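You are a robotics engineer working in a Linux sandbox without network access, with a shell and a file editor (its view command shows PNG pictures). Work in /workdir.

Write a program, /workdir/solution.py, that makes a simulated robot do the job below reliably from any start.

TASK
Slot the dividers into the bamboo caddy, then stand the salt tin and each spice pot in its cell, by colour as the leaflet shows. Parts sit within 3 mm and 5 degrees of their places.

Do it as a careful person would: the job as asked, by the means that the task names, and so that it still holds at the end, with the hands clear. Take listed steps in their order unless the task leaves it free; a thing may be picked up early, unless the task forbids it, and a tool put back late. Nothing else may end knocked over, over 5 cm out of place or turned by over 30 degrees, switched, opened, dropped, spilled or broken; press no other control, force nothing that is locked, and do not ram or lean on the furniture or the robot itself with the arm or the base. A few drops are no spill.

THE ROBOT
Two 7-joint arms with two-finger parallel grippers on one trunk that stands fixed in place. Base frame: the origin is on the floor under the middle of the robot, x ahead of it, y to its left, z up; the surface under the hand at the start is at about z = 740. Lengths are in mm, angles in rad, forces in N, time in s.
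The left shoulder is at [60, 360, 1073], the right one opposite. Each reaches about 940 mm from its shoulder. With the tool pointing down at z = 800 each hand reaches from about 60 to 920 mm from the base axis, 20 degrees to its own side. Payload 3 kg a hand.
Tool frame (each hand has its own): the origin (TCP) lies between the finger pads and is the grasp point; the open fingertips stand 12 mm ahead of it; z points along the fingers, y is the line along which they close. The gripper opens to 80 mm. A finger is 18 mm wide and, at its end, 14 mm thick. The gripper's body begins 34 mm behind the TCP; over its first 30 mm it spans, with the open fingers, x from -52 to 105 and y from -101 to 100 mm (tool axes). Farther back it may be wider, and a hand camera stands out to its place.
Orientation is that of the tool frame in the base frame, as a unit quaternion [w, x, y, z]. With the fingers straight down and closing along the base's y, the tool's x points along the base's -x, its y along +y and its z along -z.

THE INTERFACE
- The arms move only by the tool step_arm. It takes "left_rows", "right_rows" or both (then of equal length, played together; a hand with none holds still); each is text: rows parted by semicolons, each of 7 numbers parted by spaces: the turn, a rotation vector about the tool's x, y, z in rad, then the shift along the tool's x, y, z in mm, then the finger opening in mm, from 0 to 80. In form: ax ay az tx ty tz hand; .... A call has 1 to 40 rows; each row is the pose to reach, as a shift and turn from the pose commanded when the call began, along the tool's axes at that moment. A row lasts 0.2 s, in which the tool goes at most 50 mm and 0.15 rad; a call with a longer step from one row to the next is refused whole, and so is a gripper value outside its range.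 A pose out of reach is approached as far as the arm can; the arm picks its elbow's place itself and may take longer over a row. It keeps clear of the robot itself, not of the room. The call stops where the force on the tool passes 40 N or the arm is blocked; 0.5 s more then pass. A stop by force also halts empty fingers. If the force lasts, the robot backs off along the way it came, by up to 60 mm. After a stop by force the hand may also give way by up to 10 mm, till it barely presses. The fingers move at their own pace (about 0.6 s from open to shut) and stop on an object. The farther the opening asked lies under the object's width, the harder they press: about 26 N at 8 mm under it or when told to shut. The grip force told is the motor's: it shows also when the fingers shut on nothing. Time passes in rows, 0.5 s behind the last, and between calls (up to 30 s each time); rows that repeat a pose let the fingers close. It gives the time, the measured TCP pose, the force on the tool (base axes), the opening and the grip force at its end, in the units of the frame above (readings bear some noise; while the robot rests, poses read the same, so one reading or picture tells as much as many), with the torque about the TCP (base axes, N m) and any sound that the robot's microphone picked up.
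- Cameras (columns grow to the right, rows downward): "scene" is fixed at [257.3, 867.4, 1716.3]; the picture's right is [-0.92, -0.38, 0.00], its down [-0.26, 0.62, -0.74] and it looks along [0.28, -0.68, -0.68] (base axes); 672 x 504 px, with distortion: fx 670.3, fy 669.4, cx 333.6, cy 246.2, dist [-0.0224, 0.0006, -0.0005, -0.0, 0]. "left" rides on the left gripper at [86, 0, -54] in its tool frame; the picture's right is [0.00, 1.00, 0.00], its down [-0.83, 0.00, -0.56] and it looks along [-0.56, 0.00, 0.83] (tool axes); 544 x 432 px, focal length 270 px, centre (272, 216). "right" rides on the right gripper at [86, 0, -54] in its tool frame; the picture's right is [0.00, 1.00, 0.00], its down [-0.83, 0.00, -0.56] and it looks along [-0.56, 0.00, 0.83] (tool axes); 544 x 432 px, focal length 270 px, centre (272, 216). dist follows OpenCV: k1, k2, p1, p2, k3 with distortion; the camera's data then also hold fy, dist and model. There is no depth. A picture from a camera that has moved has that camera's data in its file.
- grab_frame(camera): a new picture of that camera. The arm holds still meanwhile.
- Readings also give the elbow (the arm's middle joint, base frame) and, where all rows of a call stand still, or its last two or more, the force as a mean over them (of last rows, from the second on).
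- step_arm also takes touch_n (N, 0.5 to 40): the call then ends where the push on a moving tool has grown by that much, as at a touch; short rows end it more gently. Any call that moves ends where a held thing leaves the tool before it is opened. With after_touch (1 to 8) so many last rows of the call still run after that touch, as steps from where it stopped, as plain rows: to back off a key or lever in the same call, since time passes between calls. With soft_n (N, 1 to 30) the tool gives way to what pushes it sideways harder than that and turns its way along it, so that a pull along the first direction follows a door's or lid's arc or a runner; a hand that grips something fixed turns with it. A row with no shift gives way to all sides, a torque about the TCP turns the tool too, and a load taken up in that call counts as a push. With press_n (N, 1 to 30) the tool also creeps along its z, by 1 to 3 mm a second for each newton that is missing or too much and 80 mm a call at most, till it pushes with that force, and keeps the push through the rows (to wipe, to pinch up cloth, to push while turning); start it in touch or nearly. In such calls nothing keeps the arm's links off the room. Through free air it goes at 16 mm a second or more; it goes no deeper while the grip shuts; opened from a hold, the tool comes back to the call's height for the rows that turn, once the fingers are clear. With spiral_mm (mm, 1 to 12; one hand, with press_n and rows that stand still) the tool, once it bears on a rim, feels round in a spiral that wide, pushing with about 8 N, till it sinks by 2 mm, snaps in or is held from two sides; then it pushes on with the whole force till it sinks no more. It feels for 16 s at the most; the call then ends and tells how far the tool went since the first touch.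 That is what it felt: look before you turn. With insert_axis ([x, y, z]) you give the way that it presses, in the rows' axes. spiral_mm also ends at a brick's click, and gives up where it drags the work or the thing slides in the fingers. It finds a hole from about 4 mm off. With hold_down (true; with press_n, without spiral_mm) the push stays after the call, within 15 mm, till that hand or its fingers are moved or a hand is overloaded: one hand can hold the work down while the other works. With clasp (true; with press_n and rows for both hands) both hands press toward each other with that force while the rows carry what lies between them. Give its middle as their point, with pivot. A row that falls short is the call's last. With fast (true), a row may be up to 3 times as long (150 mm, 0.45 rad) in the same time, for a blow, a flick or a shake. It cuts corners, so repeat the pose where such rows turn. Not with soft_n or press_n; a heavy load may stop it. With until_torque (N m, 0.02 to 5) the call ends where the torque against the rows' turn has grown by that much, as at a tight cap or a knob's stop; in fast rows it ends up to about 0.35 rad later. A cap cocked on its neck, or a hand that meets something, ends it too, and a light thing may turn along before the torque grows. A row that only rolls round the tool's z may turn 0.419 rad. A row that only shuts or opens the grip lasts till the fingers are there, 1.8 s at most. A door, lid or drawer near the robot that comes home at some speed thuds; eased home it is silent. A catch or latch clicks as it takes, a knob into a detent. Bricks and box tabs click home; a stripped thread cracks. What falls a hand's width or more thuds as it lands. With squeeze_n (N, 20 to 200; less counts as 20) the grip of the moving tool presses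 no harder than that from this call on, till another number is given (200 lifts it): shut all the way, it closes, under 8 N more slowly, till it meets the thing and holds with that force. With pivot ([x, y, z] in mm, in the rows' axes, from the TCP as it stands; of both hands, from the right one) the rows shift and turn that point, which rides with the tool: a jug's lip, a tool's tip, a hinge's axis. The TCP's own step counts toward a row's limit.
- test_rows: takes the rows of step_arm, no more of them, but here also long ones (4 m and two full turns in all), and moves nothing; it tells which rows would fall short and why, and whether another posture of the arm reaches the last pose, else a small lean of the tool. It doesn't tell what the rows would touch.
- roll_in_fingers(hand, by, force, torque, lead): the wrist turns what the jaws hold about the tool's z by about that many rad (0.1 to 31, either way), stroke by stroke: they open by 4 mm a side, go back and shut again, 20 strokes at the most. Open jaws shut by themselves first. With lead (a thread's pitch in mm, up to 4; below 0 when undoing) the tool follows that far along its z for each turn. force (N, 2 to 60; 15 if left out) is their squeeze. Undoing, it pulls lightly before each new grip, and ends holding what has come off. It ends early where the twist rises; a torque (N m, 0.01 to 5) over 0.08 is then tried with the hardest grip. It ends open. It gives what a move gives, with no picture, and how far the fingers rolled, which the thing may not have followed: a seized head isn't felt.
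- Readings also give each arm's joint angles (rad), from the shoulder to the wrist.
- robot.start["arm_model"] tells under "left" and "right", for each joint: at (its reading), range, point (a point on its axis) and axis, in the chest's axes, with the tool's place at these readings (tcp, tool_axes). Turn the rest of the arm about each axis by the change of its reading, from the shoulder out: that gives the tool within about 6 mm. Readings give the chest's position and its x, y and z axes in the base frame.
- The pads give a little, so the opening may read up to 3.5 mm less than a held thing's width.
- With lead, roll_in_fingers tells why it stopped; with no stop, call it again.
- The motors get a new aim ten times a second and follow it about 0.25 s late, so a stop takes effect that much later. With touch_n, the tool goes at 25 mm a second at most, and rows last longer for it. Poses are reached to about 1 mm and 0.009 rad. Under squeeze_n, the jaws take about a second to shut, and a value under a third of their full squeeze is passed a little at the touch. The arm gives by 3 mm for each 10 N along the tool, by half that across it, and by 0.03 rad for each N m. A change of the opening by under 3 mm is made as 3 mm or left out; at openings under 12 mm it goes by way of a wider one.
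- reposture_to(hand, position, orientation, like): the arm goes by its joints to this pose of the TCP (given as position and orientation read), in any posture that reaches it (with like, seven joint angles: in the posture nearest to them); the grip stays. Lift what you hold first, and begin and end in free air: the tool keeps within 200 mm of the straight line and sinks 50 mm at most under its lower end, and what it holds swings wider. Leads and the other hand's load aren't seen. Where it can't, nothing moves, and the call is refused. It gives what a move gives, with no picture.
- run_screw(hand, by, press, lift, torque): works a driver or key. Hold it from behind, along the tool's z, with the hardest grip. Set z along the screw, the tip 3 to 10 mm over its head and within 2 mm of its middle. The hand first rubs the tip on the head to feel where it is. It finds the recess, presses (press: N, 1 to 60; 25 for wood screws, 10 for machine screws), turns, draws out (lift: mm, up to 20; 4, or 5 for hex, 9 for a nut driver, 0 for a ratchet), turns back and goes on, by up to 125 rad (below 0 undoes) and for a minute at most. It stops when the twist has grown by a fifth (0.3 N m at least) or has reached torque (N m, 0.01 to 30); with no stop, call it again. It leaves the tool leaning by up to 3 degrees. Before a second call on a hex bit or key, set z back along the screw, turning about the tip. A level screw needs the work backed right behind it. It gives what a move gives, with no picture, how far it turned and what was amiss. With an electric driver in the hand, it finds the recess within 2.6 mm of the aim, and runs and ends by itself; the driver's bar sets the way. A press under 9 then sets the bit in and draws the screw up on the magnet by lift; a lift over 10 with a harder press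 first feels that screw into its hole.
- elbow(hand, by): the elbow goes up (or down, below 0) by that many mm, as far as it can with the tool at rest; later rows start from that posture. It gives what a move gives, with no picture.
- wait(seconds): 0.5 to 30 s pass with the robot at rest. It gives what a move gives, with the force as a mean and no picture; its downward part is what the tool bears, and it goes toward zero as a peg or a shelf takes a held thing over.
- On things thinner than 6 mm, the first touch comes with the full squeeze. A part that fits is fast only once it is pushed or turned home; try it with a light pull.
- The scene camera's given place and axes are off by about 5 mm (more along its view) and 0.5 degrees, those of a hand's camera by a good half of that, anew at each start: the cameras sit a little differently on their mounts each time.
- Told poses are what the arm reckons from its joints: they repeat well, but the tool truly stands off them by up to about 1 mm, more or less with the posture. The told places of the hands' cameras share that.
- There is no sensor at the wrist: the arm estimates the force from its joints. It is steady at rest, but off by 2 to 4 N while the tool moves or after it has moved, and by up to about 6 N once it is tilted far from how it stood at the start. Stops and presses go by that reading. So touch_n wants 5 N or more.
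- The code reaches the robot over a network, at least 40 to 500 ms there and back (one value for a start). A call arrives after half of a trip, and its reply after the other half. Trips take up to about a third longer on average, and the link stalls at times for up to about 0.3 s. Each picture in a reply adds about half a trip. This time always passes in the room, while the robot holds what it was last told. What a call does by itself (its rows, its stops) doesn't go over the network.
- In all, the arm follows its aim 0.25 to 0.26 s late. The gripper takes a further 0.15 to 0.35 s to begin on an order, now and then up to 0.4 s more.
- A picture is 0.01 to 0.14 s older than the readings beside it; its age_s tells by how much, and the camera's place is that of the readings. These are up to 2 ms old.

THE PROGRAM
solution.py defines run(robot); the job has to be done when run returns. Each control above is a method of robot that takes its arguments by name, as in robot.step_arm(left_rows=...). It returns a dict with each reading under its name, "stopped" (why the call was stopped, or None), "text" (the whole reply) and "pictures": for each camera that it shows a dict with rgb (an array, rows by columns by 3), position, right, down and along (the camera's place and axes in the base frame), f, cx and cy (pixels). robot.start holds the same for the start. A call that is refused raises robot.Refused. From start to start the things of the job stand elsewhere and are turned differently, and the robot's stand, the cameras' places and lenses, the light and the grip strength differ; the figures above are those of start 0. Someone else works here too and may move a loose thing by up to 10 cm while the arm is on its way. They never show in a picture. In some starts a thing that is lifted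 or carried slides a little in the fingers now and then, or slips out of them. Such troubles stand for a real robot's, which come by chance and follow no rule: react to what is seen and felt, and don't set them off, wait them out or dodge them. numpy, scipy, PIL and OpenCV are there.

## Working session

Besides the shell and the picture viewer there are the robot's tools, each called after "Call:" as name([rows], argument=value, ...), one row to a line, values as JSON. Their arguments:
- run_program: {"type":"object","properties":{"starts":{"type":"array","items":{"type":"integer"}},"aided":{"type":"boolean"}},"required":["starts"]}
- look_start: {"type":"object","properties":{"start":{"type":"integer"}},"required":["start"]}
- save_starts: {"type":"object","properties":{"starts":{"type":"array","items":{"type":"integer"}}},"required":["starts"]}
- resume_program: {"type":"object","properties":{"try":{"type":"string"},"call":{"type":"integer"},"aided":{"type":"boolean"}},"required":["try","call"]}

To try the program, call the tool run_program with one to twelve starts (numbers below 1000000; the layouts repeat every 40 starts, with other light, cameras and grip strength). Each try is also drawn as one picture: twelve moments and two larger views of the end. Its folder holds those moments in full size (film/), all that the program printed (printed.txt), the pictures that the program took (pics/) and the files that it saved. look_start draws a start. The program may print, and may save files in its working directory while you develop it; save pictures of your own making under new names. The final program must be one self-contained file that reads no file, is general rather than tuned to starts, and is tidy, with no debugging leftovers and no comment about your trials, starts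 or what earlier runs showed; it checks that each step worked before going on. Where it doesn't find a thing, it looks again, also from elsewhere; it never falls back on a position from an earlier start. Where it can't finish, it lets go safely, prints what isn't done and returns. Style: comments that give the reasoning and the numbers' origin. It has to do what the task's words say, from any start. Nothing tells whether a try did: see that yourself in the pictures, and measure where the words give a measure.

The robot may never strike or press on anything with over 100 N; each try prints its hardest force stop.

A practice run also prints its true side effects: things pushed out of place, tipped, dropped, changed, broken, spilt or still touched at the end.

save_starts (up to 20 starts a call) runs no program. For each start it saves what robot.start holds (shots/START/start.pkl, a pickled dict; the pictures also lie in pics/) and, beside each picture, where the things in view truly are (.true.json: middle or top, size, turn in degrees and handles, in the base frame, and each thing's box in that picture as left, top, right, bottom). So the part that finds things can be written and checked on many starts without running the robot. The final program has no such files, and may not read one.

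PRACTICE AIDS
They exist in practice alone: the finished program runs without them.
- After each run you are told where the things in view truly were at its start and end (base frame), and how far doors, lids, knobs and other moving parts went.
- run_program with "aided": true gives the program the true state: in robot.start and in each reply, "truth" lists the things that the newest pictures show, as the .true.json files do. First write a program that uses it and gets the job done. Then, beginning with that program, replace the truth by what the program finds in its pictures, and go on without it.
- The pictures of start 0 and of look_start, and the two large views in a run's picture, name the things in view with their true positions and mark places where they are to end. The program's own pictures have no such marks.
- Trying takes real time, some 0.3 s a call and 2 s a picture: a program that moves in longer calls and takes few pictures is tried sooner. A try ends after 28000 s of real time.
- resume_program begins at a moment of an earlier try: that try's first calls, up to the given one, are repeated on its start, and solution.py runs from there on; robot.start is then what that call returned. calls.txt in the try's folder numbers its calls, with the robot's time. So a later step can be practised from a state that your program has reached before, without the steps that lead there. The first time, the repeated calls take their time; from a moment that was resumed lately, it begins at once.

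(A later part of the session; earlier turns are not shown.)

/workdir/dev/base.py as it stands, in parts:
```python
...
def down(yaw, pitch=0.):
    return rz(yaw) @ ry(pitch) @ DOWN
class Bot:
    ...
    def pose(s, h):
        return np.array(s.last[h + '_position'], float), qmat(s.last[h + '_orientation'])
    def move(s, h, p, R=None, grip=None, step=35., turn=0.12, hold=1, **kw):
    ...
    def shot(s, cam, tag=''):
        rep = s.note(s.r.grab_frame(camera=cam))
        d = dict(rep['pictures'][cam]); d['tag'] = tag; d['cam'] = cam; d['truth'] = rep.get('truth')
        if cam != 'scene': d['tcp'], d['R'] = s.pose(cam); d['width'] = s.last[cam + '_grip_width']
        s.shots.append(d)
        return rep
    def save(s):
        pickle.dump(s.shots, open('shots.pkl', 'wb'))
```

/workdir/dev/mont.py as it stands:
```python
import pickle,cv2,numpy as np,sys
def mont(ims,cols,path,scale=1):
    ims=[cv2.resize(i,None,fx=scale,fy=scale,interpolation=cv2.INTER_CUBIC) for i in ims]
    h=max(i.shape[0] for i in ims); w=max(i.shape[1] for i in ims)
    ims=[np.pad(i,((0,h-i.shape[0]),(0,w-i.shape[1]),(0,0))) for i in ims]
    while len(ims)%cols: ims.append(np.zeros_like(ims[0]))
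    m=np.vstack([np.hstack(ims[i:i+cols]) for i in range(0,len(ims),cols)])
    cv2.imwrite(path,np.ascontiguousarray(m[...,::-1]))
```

View /workdir/pics/a.png

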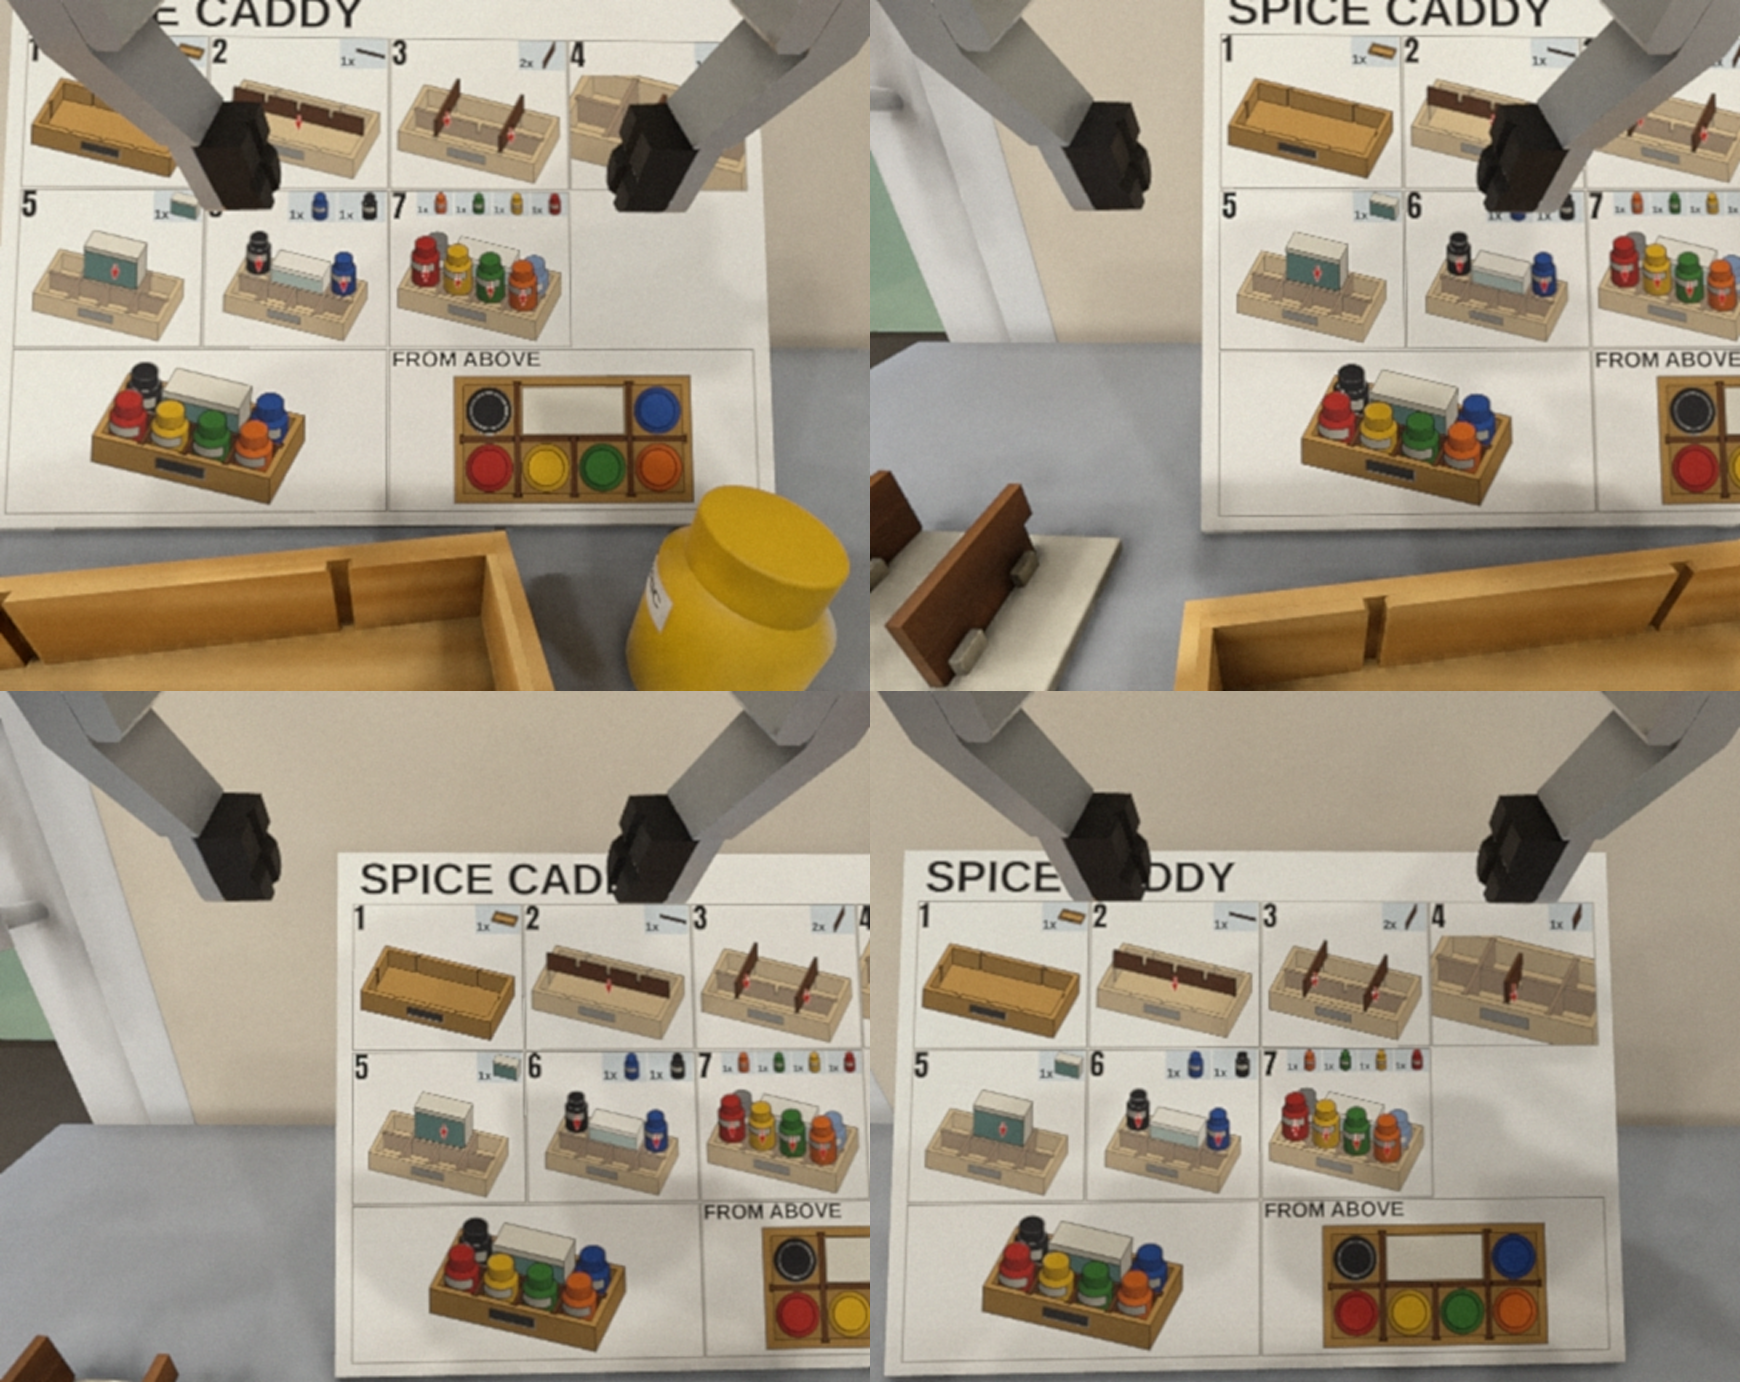

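View /workdir/pics/b.png

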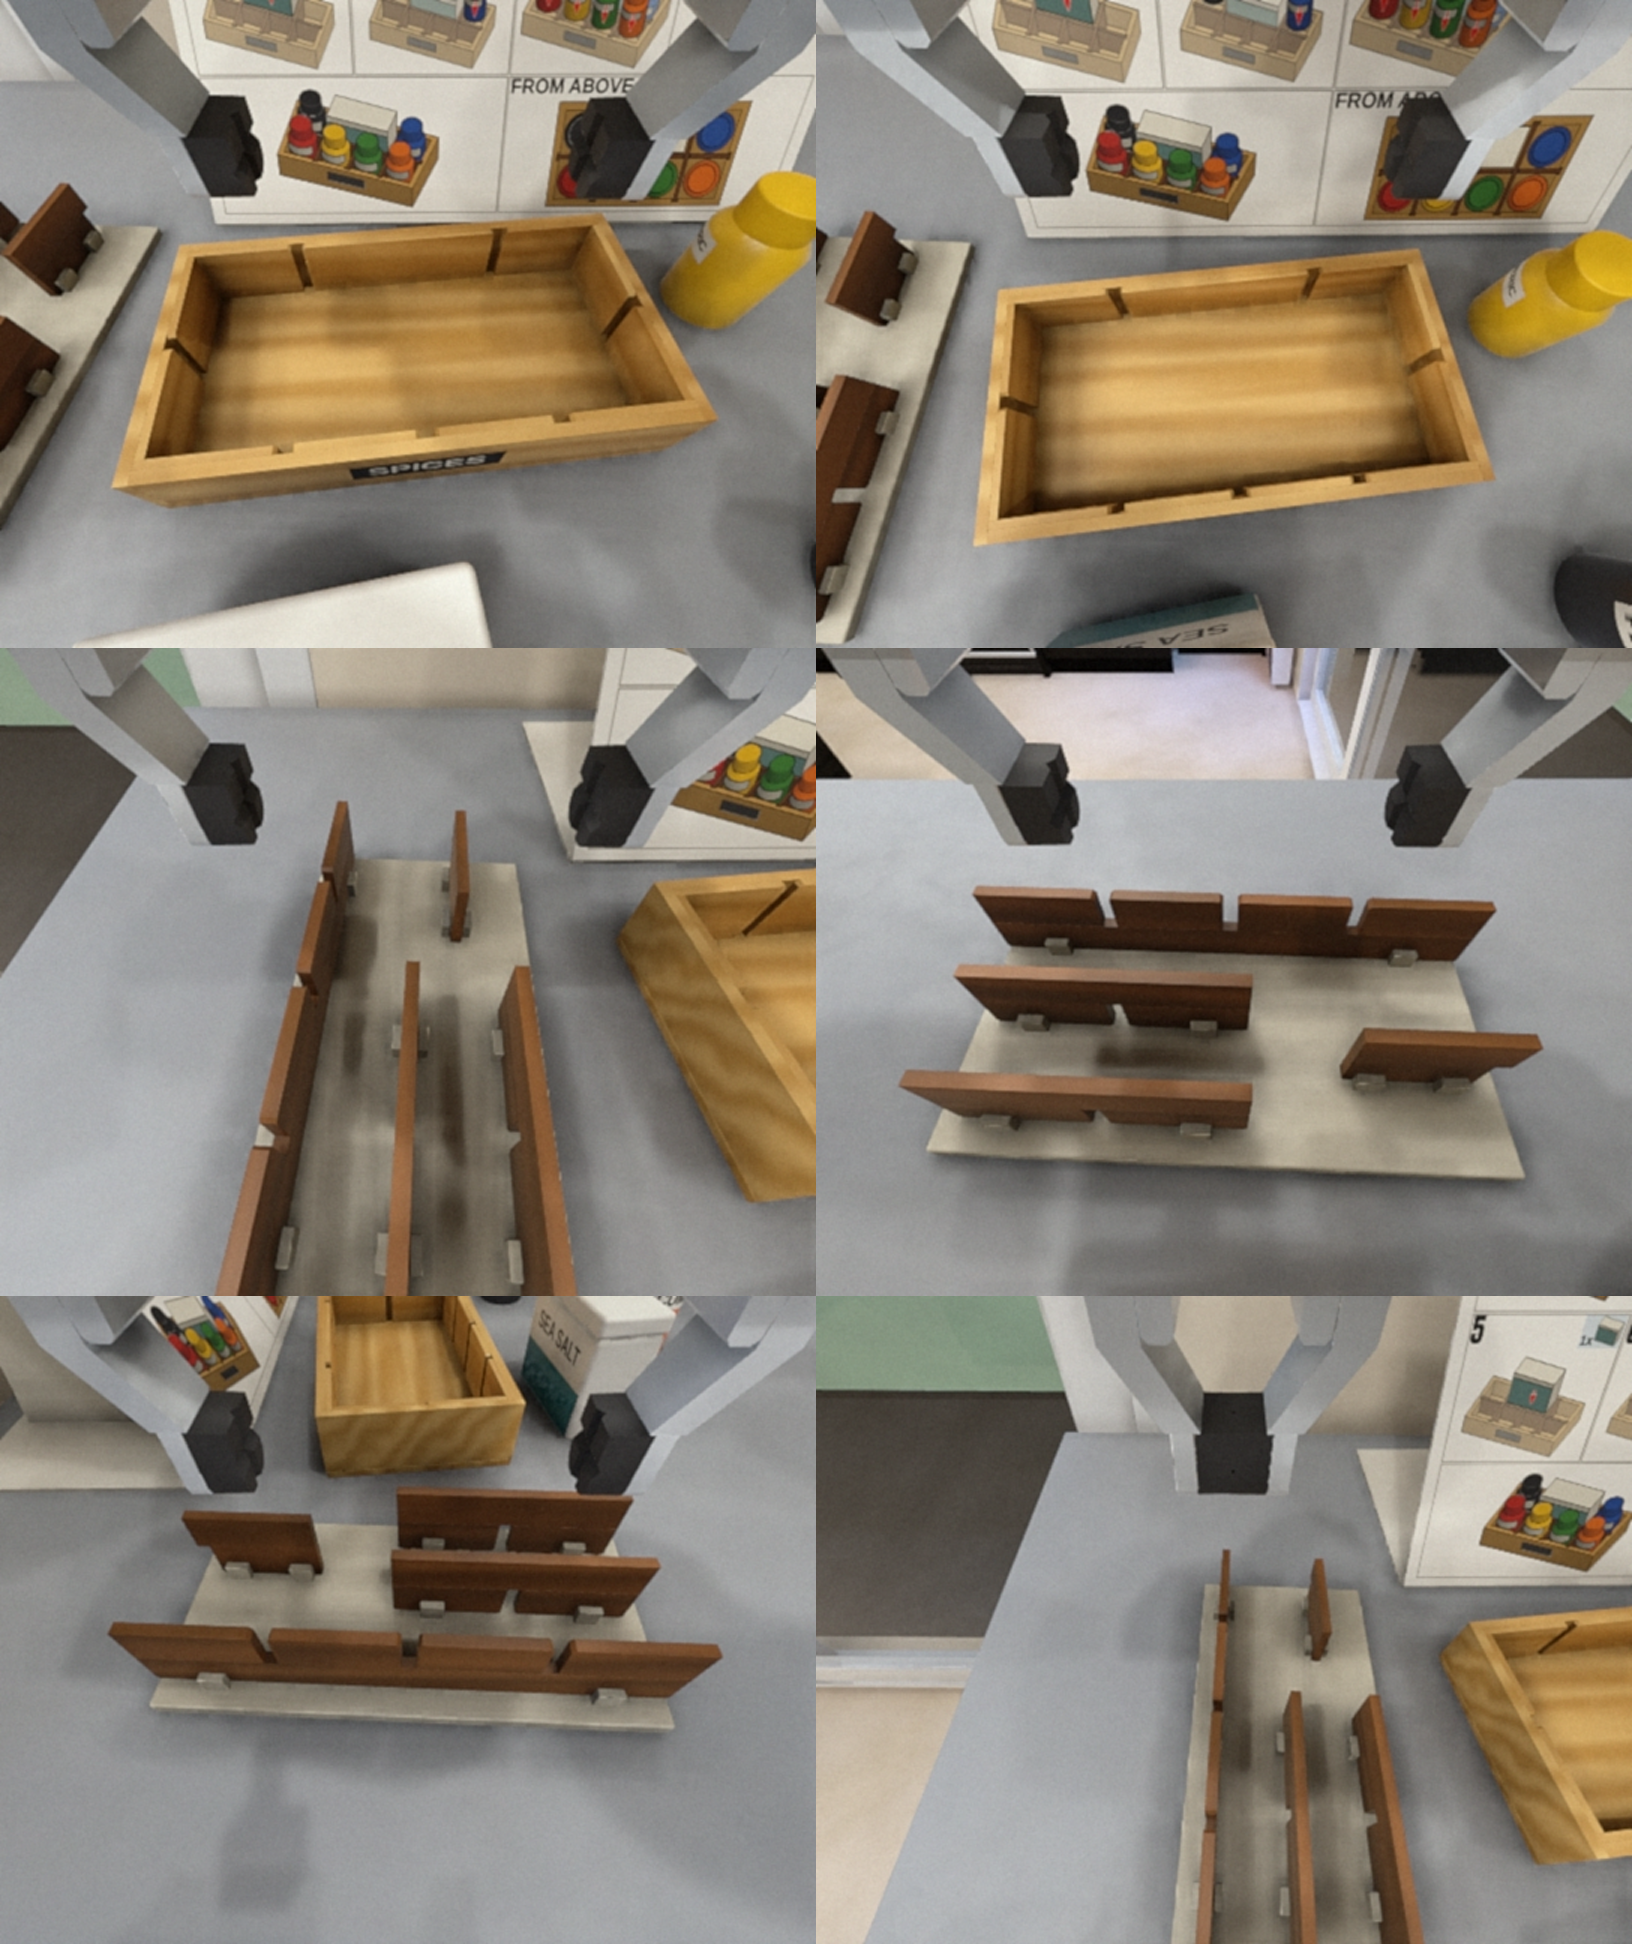

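```bash
cd /workdir; python3 - <<'E'
import sys; sys.path.insert(0,'dev')
from mont import *; from base import *
np.set_printoptions(precision=2,suppress=True,linewidth=200)
ims=[]
for s in range(40):
    st=pickle.load(open(f'shots/{s}/start.pkl','rb'))
    out=[]
    for h in ('left','right'):
        c=st['pictures'][h]; R=np.array(st['arm_model'][h]['tool_axes']).T; p=np.array(st[h+'_position'])
        C=np.array([c['right'],c['down'],c['along']]).T
        M=R.T@C
        N=np.array([[0,1,0],[-.829,0,-.559],[-.559,0,.829]]).T
        out+= [R.T@(c['position']-p), np.degrees(Rot.from_matrix(N.T@M).as_rotvec()), c['f'],c['cx'],c['cy'],c.get('dist'),c['rgb'].shape[:2]]
    if s<14 or out[5] is not None: print(s,*out)
    if s<12: ims.append(st['pictures']['left']['rgb'][::-1,::-1][:]); 
mont(ims,3,'pics/a.png',1)
E
```

```text
0 [ 85.27  -0.76 -55.4 ] [-0.2  -0.09 -0.1 ] 270.5 272.0 216.0 None (432, 544) [ 86.62  -0.58 -53.07] [-0.23 -0.1  -0.09] 270.5 272.0 216.0 None (432, 544)
1 [ 85.38  -0.61 -55.53] [-0.18  0.07 -0.02] 270.5 272.0 216.0 None (432, 544) [ 86.56  -0.25 -52.9 ] [-0.19  0.06 -0.01] 270.5 272.0 216.0 None (432, 544)
2 [ 85.41  -0.38 -55.58] [-0.16 -0.01  0.02] 270.5 272.0 216.0 None (432, 544) [ 86.79  -0.42 -53.02] [-0.18 -0.01  0.01] 270.5 272.0 216.0 None (432, 544)
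3 [ 85.33  -0.24 -55.36] [-0.18 -0.05  0.04] 270.5 272.0 216.0 None (432, 544) [ 86.63  -0.61 -52.96] [-0.19 -0.02  0.03] 270.5 272.0 216.0 None (432, 544)
4 [ 85.5   -0.54 -55.2 ] [-0.27 -0.06 -0.03] 270.5 272.0 216.0 None (432, 544) [ 86.7   -0.23 -52.9 ] [-0.27 -0.06 -0.04] 270.5 272.0 216.0 None (432, 544)
5 [ 85.2   -0.66 -55.4 ] [-0.24  0.01 -0.11] 270.5 272.0 216.0 None (432, 544) [ 86.77  -0.33 -52.84] [-0.23  0.02 -0.11] 270.5 272.0 216.0 None (432, 544)
6 [ 85.11  -0.33 -55.48] [-0.18  0.11  0.  ] 270.5 272.0 216.0 None (432, 544) [ 86.49  -0.54 -52.91] [-0.19  0.11 -0.  ] 270.5 272.0 216.0 None (432, 544)
7 [ 85.88  -0.51 -55.17] [-0.22  0.02  0.06] 270.5 272.0 216.0 None (432, 544) [ 86.49  -0.57 -53.12] [-0.22  0.02  0.06] 270.5 272.0 216.0 None (432, 544)
8 [ 85.32  -0.21 -55.58] [-0.25  0.06 -0.03] 270.5 272.0 216.0 None (432, 544) [ 86.64  -0.48 -53.  ] [-0.26  0.06 -0.02] 270.5 272.0 216.0 None (432, 544)
9 [ 85.32  -0.29 -55.27] [-0.19  0.04  0.07] 270.5 272.0 216.0 None (432, 544) [ 86.69  -0.73 -53.02] [-0.18  0.05  0.08] 270.5 272.0 216.0 None (432, 544)
10 [ 85.19  -0.6  -55.32] [-0.23 -0.   -0.04] 270.5 272.0 216.0 None (432, 544) [ 86.99  -0.18 -52.81] [-0.24  0.01 -0.04] 270.5 272.0 216.0 None (432, 544)
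11 [ 85.48  -0.45 -55.23] [-0.19  0.03  0.03] 270.5 272.0 216.0 None (432, 544) [ 87.28  -0.23 -52.64] [-0.18  0.02  0.04] 270.5 272.0 216.0 None (432, 544)
12 [ 85.22  -0.72 -55.42] [-0.23  0.11 -0.07] 270.5 272.0 216.0 None (432, 544) [ 86.77  -0.25 -53.24] [-0.25  0.1  -0.09] 270.5 272.0 216.0 None (432, 544)
13 [ 85.38  -0.51 -55.53] [-0.23  0.07  0.02] 270.5 272.0 216.0 None (432, 544) [ 86.59  -0.27 -53.01] [-0.24  0.07  0.  ] 270.5 272.0 216.0 None (432, 544)
```

View /workdir/pics/a.png

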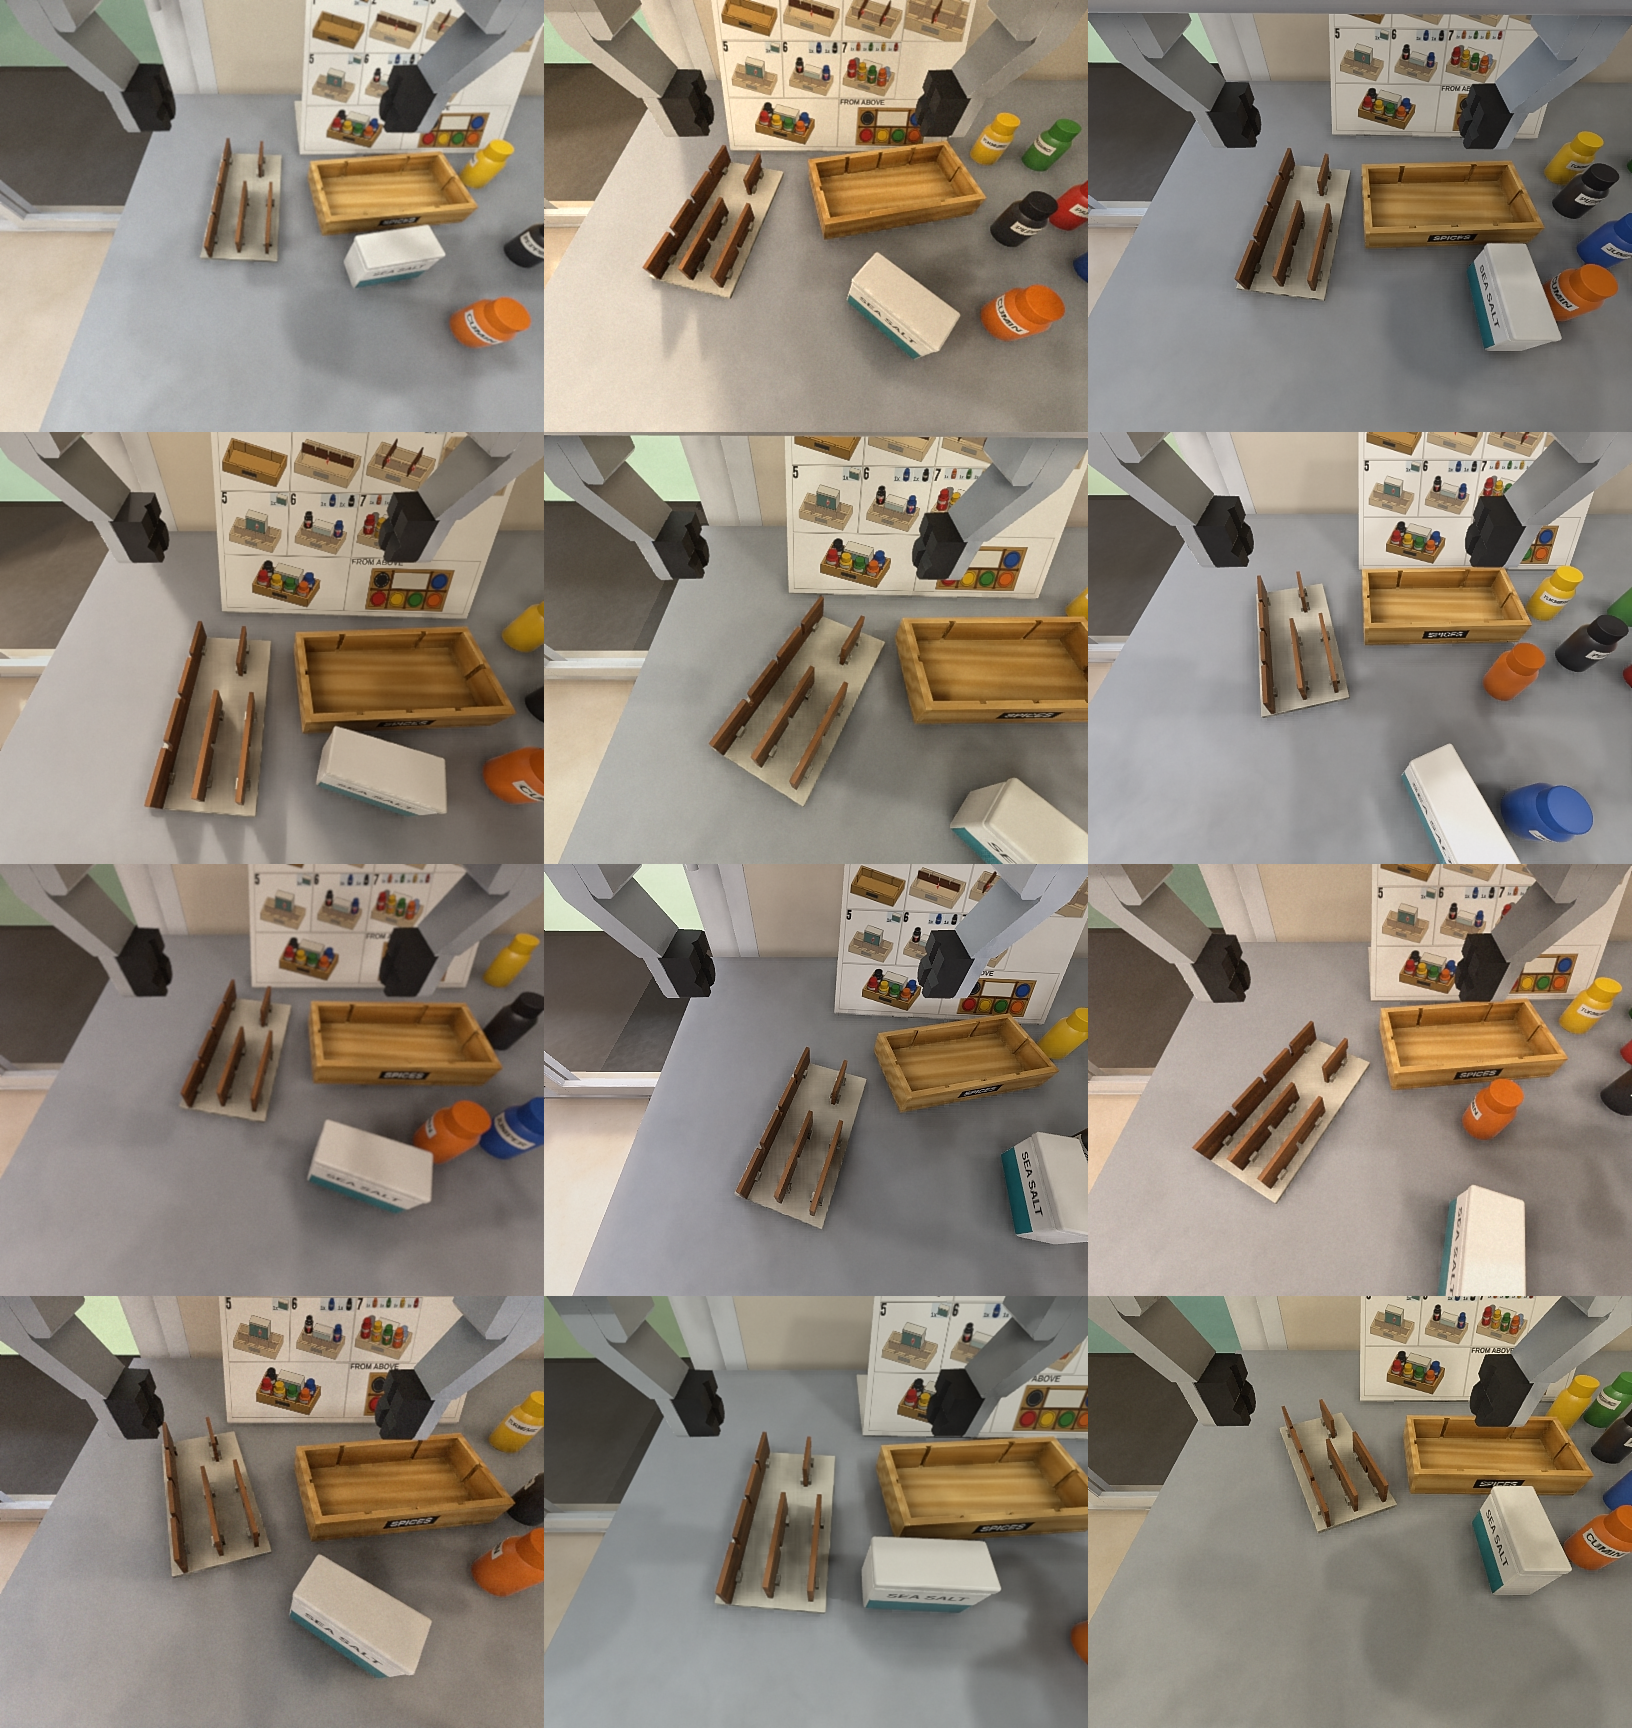

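```bash
cd /workdir; cat > dev/e2.py <<'E'
def rx(a):
    c, s = np.cos(a), np.sin(a)
    return np.array([[1., 0, 0], [0, c, -s], [0, s, c]])
def run(robot):
    b = Bot(robot)
    T = {k: np.array(v[0]['centre']) for k, v in b.truth.items()}
    c = T['bamboo caddy']; hld = T['divider holder']
    cy = np.radians(7)
    b.move('right', [400, -450, 1050])
    b.move('left', [c[0], c[1], 900], down(cy)); b.shot('left', 'caddy')
    b.move('left', [c[0]+20, c[1], 850], down(cy)); b.shot('left', 'caddy')
    b.move('left', [c[0]+50, c[1]+60, 812], down(cy)); b.shot('left', 'caddy')
    b.move('left', [c[0]+10, c[1]+60, 812], down(cy)); b.shot('left', 'caddy')
    b.move('left', [c[0], c[1]+20, 860], down(cy))
    b.move('left', [c[0], c[1]+20, 860], down(cy+np.pi/2)); b.shot('left', 'caddy')
    b.move('left', [c[0]-15, c[1]+140, 815], down(cy+np.pi/2)); b.shot('left', 'caddy')
    b.move('left', [c[0], c[1], 870], down(cy+np.pi/2))
    b.move('left', [c[0], c[1], 870], down(cy))
    b.move('left', [c[0], c[1], 870], down(cy-np.pi/2)); b.shot('left', 'caddy')
    b.move('left', [c[0]-30, c[1], 900], down(cy-np.pi*.75)); b.shot('left', 'caddy')
    b.move('left', [c[0]-50, c[1], 870], down(cy-np.pi)); b.shot('left', 'caddy')
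    b.move('left', [c[0]-50, c[1], 900], down(cy-np.pi/2))
    t = T['sea salt tin']
    b.move('left', [t[0], t[1], 880], down(-np.pi/2)); b.shot('left', 'tin')
    b.move('left', [t[0]-50, t[1], 880], down(0)); b.shot('left', 'tin')
    t = T['cumin pot']
    b.move('left', [t[0]-40, t[1], 870], down(0)); b.shot('left', 'pot')
    b.move('left', [t[0]-40, t[1], 850], down(0,-.4)); b.shot('left', 'pot')
    b.move('left', [t[0], t[1], 860], down(0)); b.shot('left', 'pot')
    b.move('left', [t[0], t[1], 860], down(-np.pi/2)); b.shot('left', 'pot')
    b.move('left', [t[0], t[1], 930], down(-np.pi/2))
    b.move('left', [hld[0], hld[1]+40, 930], down(-np.pi/2))
    b.move('left', [hld[0], hld[1]+50, 830], down(-np.pi/2)); b.shot('left', 'holder')
    b.move('left', [hld[0]+60, hld[1]+60, 820], down(-np.pi/2)); b.shot('left', 'holder')
    b.move('left', [hld[0], hld[1], 900], down(0)); b.shot('left', 'holder')
    b.move('left', [hld[0]-40, hld[1]-50, 830], down(np.pi/2)); b.shot('left', 'holder')
    b.move('left', [hld[0]+70, hld[1]-30, 820], down(np.pi/2)); b.shot('left', 'holder')
    b.move('left', [hld[0], hld[1], 900], down(0))
    y = np.radians(-2)
    for name, p, off in [('short', [785, 229], 0), ('cross', [653, 257], 0), ('long', [705, 300], -20)]:
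        p = np.array(p) + off * np.array([np.cos(y), np.sin(y)])
        b.move('left', [p[0], p[1], 900], down(y), grip=30)
        b.move('left', [p[0], p[1], 820]); b.shot('left', 'pre ' + name)
        b.move('left', [p[0], p[1], 778], step=10); b.shot('left', 'open ' + name)
        r = b.move('left', [p[0], p[1], 778], grip=0, hold=5); print(r['left_grasp_force']); b.shot('left', 'grip ' + name)
        b.move('left', [p[0], p[1], 900], step=15); b.shot('left', 'lift ' + name)
        b.move('left', [500, 60, 1000], down(0)); b.shot('left', 'air ' + name)
        b.move('right', [500, -130, 1000], down(np.pi/2, -0.9)); b.shot('right', 'side ' + name)
        if name == 'long':
            b.move('right', [500, -200, 1080], down(np.pi/2, -0.97)); b.shot('right', 'hand')
            b.move('left', [500, 100, 1000], down(-np.pi/2)); b.shot('right', 'hand')
            b.move('left', [500, 100, 1000], down(0))
        b.move('left', [p[0], p[1], 900], down(y))
        b.move('left', [p[0], p[1], 810], down(y)); b.shot('left', 'back ' + name)
        b.move('left', [p[0], p[1], 777], down(y), step=5, touch_n=8)
        b.move('left', b.pose('left')[0], grip=30, hold=4)
        b.move('left', [p[0], p[1], 900], down(y))
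    b.save()
E
cat dev/base.py dev/e2.py > solution.py
```

```text
(no output)
```

Call:
run_program(starts=[0], aided=true)

```text
start 0: the program ran to its end; ended at 152 s after 110 calls; force stops 0; side effects: none; picture: runs/005_start0/film.png
truly, at the start (base frame, mm): bamboo caddy middle [711.0, 3.0, 763.0], turned -83.0 degrees; long divider middle [705.0, 300.0, 768.0], turned -2.0 degrees; cross divider middle [653.0, 257.0, 768.0], turned -2.0 degrees; cross divider middle [651.0, 212.0, 768.0], turned -2.0 degrees; short divider middle [785.0, 229.0, 768.0], turned -2.0 degrees; paprika pot middle [561.0, -326.0, 783.0], turned -31.0 degrees; turmeric pot middle [761.0, -189.0, 783.0], turned 133.0 degrees; oregano pot middle [655.0, -344.0, 783.0], turned -58.0 degrees; cumin pot middle [481.0, -69.0, 783.0], turned -150.0 degrees; pepper pot middle [597.0, -201.0, 783.0], turned -146.0 degrees; juniper pot middle [417.0, -215.0, 783.0], turned 118.0 degrees; sea salt tin middle [570.0, 35.0, 781.0], turned 100.0 degrees; pulp strainer middle [595.0, -480.0, 755.0], turned -90.0 degrees; divider holder middle [703.0, 255.0, 749.0], turned -92.0 degrees
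truly, at the end (base frame, mm): bamboo caddy middle [711.0, 3.0, 763.0], turned -83.0 degrees; long divider middle [704.0, 300.0, 768.0], turned -2.0 degrees; cross divider middle [655.0, 257.0, 768.0], turned -2.0 degrees; cross divider middle [651.0, 212.0, 768.0], turned -2.0 degrees; short divider middle [786.0, 229.0, 768.0], turned -2.0 degrees; cumin pot middle [481.0, -69.0, 783.0], turned -150.0 degrees; sea salt tin middle [570.0, 35.0, 781.0], turned 100.0 degrees; divider holder middle [703.0, 255.0, 749.0], turned -92.0 degrees; leaflet middle [926.0, -60.0, 873.0], turned -89.0 degrees
9 [0.134, 0.382, 0.038, 2.019, -0.016, 0.744, 0.15] []
move left [685.  300.7 900. ] err [ 0.7 -0.2  0.3] [0.006  0.0019 0.0029] t 119.9 None F [-0.7, -0.1, 1.3] w 29.9 [0.082, 0.45, 0.016, 1.909, -0.017, 0.785, 0.075] []
move left [685.  300.7 820. ] err [-0.6 -0.4 -0.4] [0. 0. 0.] t 121.3 None F [0.3, 0.3, 0.2] w 29.9 [0.084, 0.599, 0.012, 1.911, -0.023, 0.635, 0.08] []
move left [685.  300.7 778. ] err [ 0.3 -0.5 -0.3] [0. 0. 0.] t 123.2 None F [-0.7, 0.3, 1.2] w 29.9 [0.086, 0.689, 0.01, 1.885, -0.024, 0.569, 0.082] []
move left [685.  300.7 778. ] err [ 0.3 -0.5 -0.2] [0. 0. 0.] t 125.5 None F [-0.9, 0.5, 2.2] w 6.1 [0.086, 0.688, 0.01, 1.887, -0.024, 0.569, 0.082] []
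26.5
move left [685.  300.7 900. ] err [-0.5  1.   0.5] [0. 0. 0.] t 128.2 None F [-0.8, 0.0, -1.4] w 6.1 [0.08, 0.447, 0.016, 1.915, -0.019, 0.782, 0.073] []
move left [ 500   60 1000] err [-1.2  1.4  0.8] [-0.004 -0.004 -0.008] t 131.2 None F [0.6, 0.9, 0.3] w 6.1 [0.382, 0.031, 0.216, 2.225, -0.007, 0.881, 0.593] []
move right [ 500 -130 1000] err [-0.2 -0.2  0. ] [ 0.0014 -0.0006  0.0013] t 132.2 None F [0.1, 1.5, -0.9] w 80.0 [1.293, -0.14, -1.009, 2.477, 1.14, 0.836, -2.15] []
move right [ 500 -200 1080] err [-0.1  0.2 -0.2] [-0.0022  0.0026 -0.005 ] t 134.0 None F [0.0, 0.8, -2.4] w 80.0 [1.056, -0.421, -0.932, 2.485, 0.81, 0.929, -1.932] []
move left [ 500  100 1000] err [ 0.8 -0.3  0.1] [0.0042 0.0042 0.0057] t 137.9 None F [0.4, -1.1, -0.2] w 6.1 [0.339, -0.017, 0.195, 2.285, 0.003, 0.88, -1.035] []
move left [ 500  100 1000] err [-0.7  0.6 -0.2] [-0.002  0.002 -0.008] t 141.6 None F [0.3, -0.7, 0.6] w 6.1 [0.318, -0.023, 0.215, 2.292, 0.01, 0.873, 0.518] []
move left [685.  300.7 900. ] err [-0.9  0.6  0.3] [ 0.002  -0.002   0.0069] t 144.2 None F [-0.5, 0.0, 0.1] w 6.1 [0.065, 0.445, 0.031, 1.92, -0.023, 0.777, 0.08] []
move left [685.  300.7 810. ] err [ 0.1 -0.4 -0.2] [-0.006   0.0001 -0.0031] t 145.6 None F [-0.7, 0.7, 1.3] w 6.1 [0.063, 0.62, 0.033, 1.904, -0.023, 0.618, 0.07] []
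move left [685.  300.7 777. ] err [-0.1  0.6  1. ] [ 0.006  -0.0021 -0.0031] t 147.9 None F [-1.7, 0.6, 4.7] w 6.1 [0.073, 0.686, 0.021, 1.89, -0.035, 0.564, 0.082] []
move left [684.9 301.3 778. ] err [-0.1 -0.4 -1. ] [-0.    -0.     0.006] t 149.9 None F [-0.9, 0.3, 1.6] w 29.9 [0.075, 0.689, 0.021, 1.888, -0.035, 0.564, 0.086] []
move left [685.  300.7 900. ] err [0.4 0.2 1. ] [0.0021 0.004  0.0009] t 151.5 None F [-0.2, -1.0, -0.4] w 29.9 [0.066, 0.449, 0.031, 1.909, -0.021, 0.787, 0.075] []
```

```bash
cd /workdir; python3 - <<'E'
import sys; sys.path.insert(0,'dev')
from mont import *
S=pickle.load(open('runs/005_start0/shots.pkl','rb'))
print([(i,s['tag']) for i,s in enumerate(S)])
mont([S[i]['rgb'][::-1,::-1] for i in (2,3,5,8,10,12,15,16,19)],3,'pics/a.png',1.15)
mont([S[i]['rgb'][::-1,::-1] for i in (22,25,29,32,34,36,39,40,41)],3,'pics/b.png',1.15)
E
```

```text
[(0, 'caddy'), (1, 'caddy'), (2, 'caddy'), (3, 'caddy'), (4, 'caddy'), (5, 'caddy'), (6, 'caddy'), (7, 'caddy'), (8, 'caddy'), (9, 'tin'), (10, 'tin'), (11, 'pot'), (12, 'pot'), (13, 'pot'), (14, 'pot'), (15, 'holder'), (16, 'holder'), (17, 'holder'), (18, 'holder'), (19, 'holder'), (20, 'pre short'), (21, 'open short'), (22, 'grip short'), (23, 'lift short'), (24, 'air short'), (25, 'side short'), (26, 'back short'), (27, 'pre cross'), (28, 'open cross'), (29, 'grip cross'), (30, 'lift cross'), (31, 'air cross'), (32, 'side cross'), (33, 'back cross'), (34, 'pre long'), (35, 'open long'), (36, 'grip long'), (37, 'lift long'), (38, 'air long'), (39, 'side long'), (40, 'hand'), (41, 'hand'), (42, 'back long')]
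```

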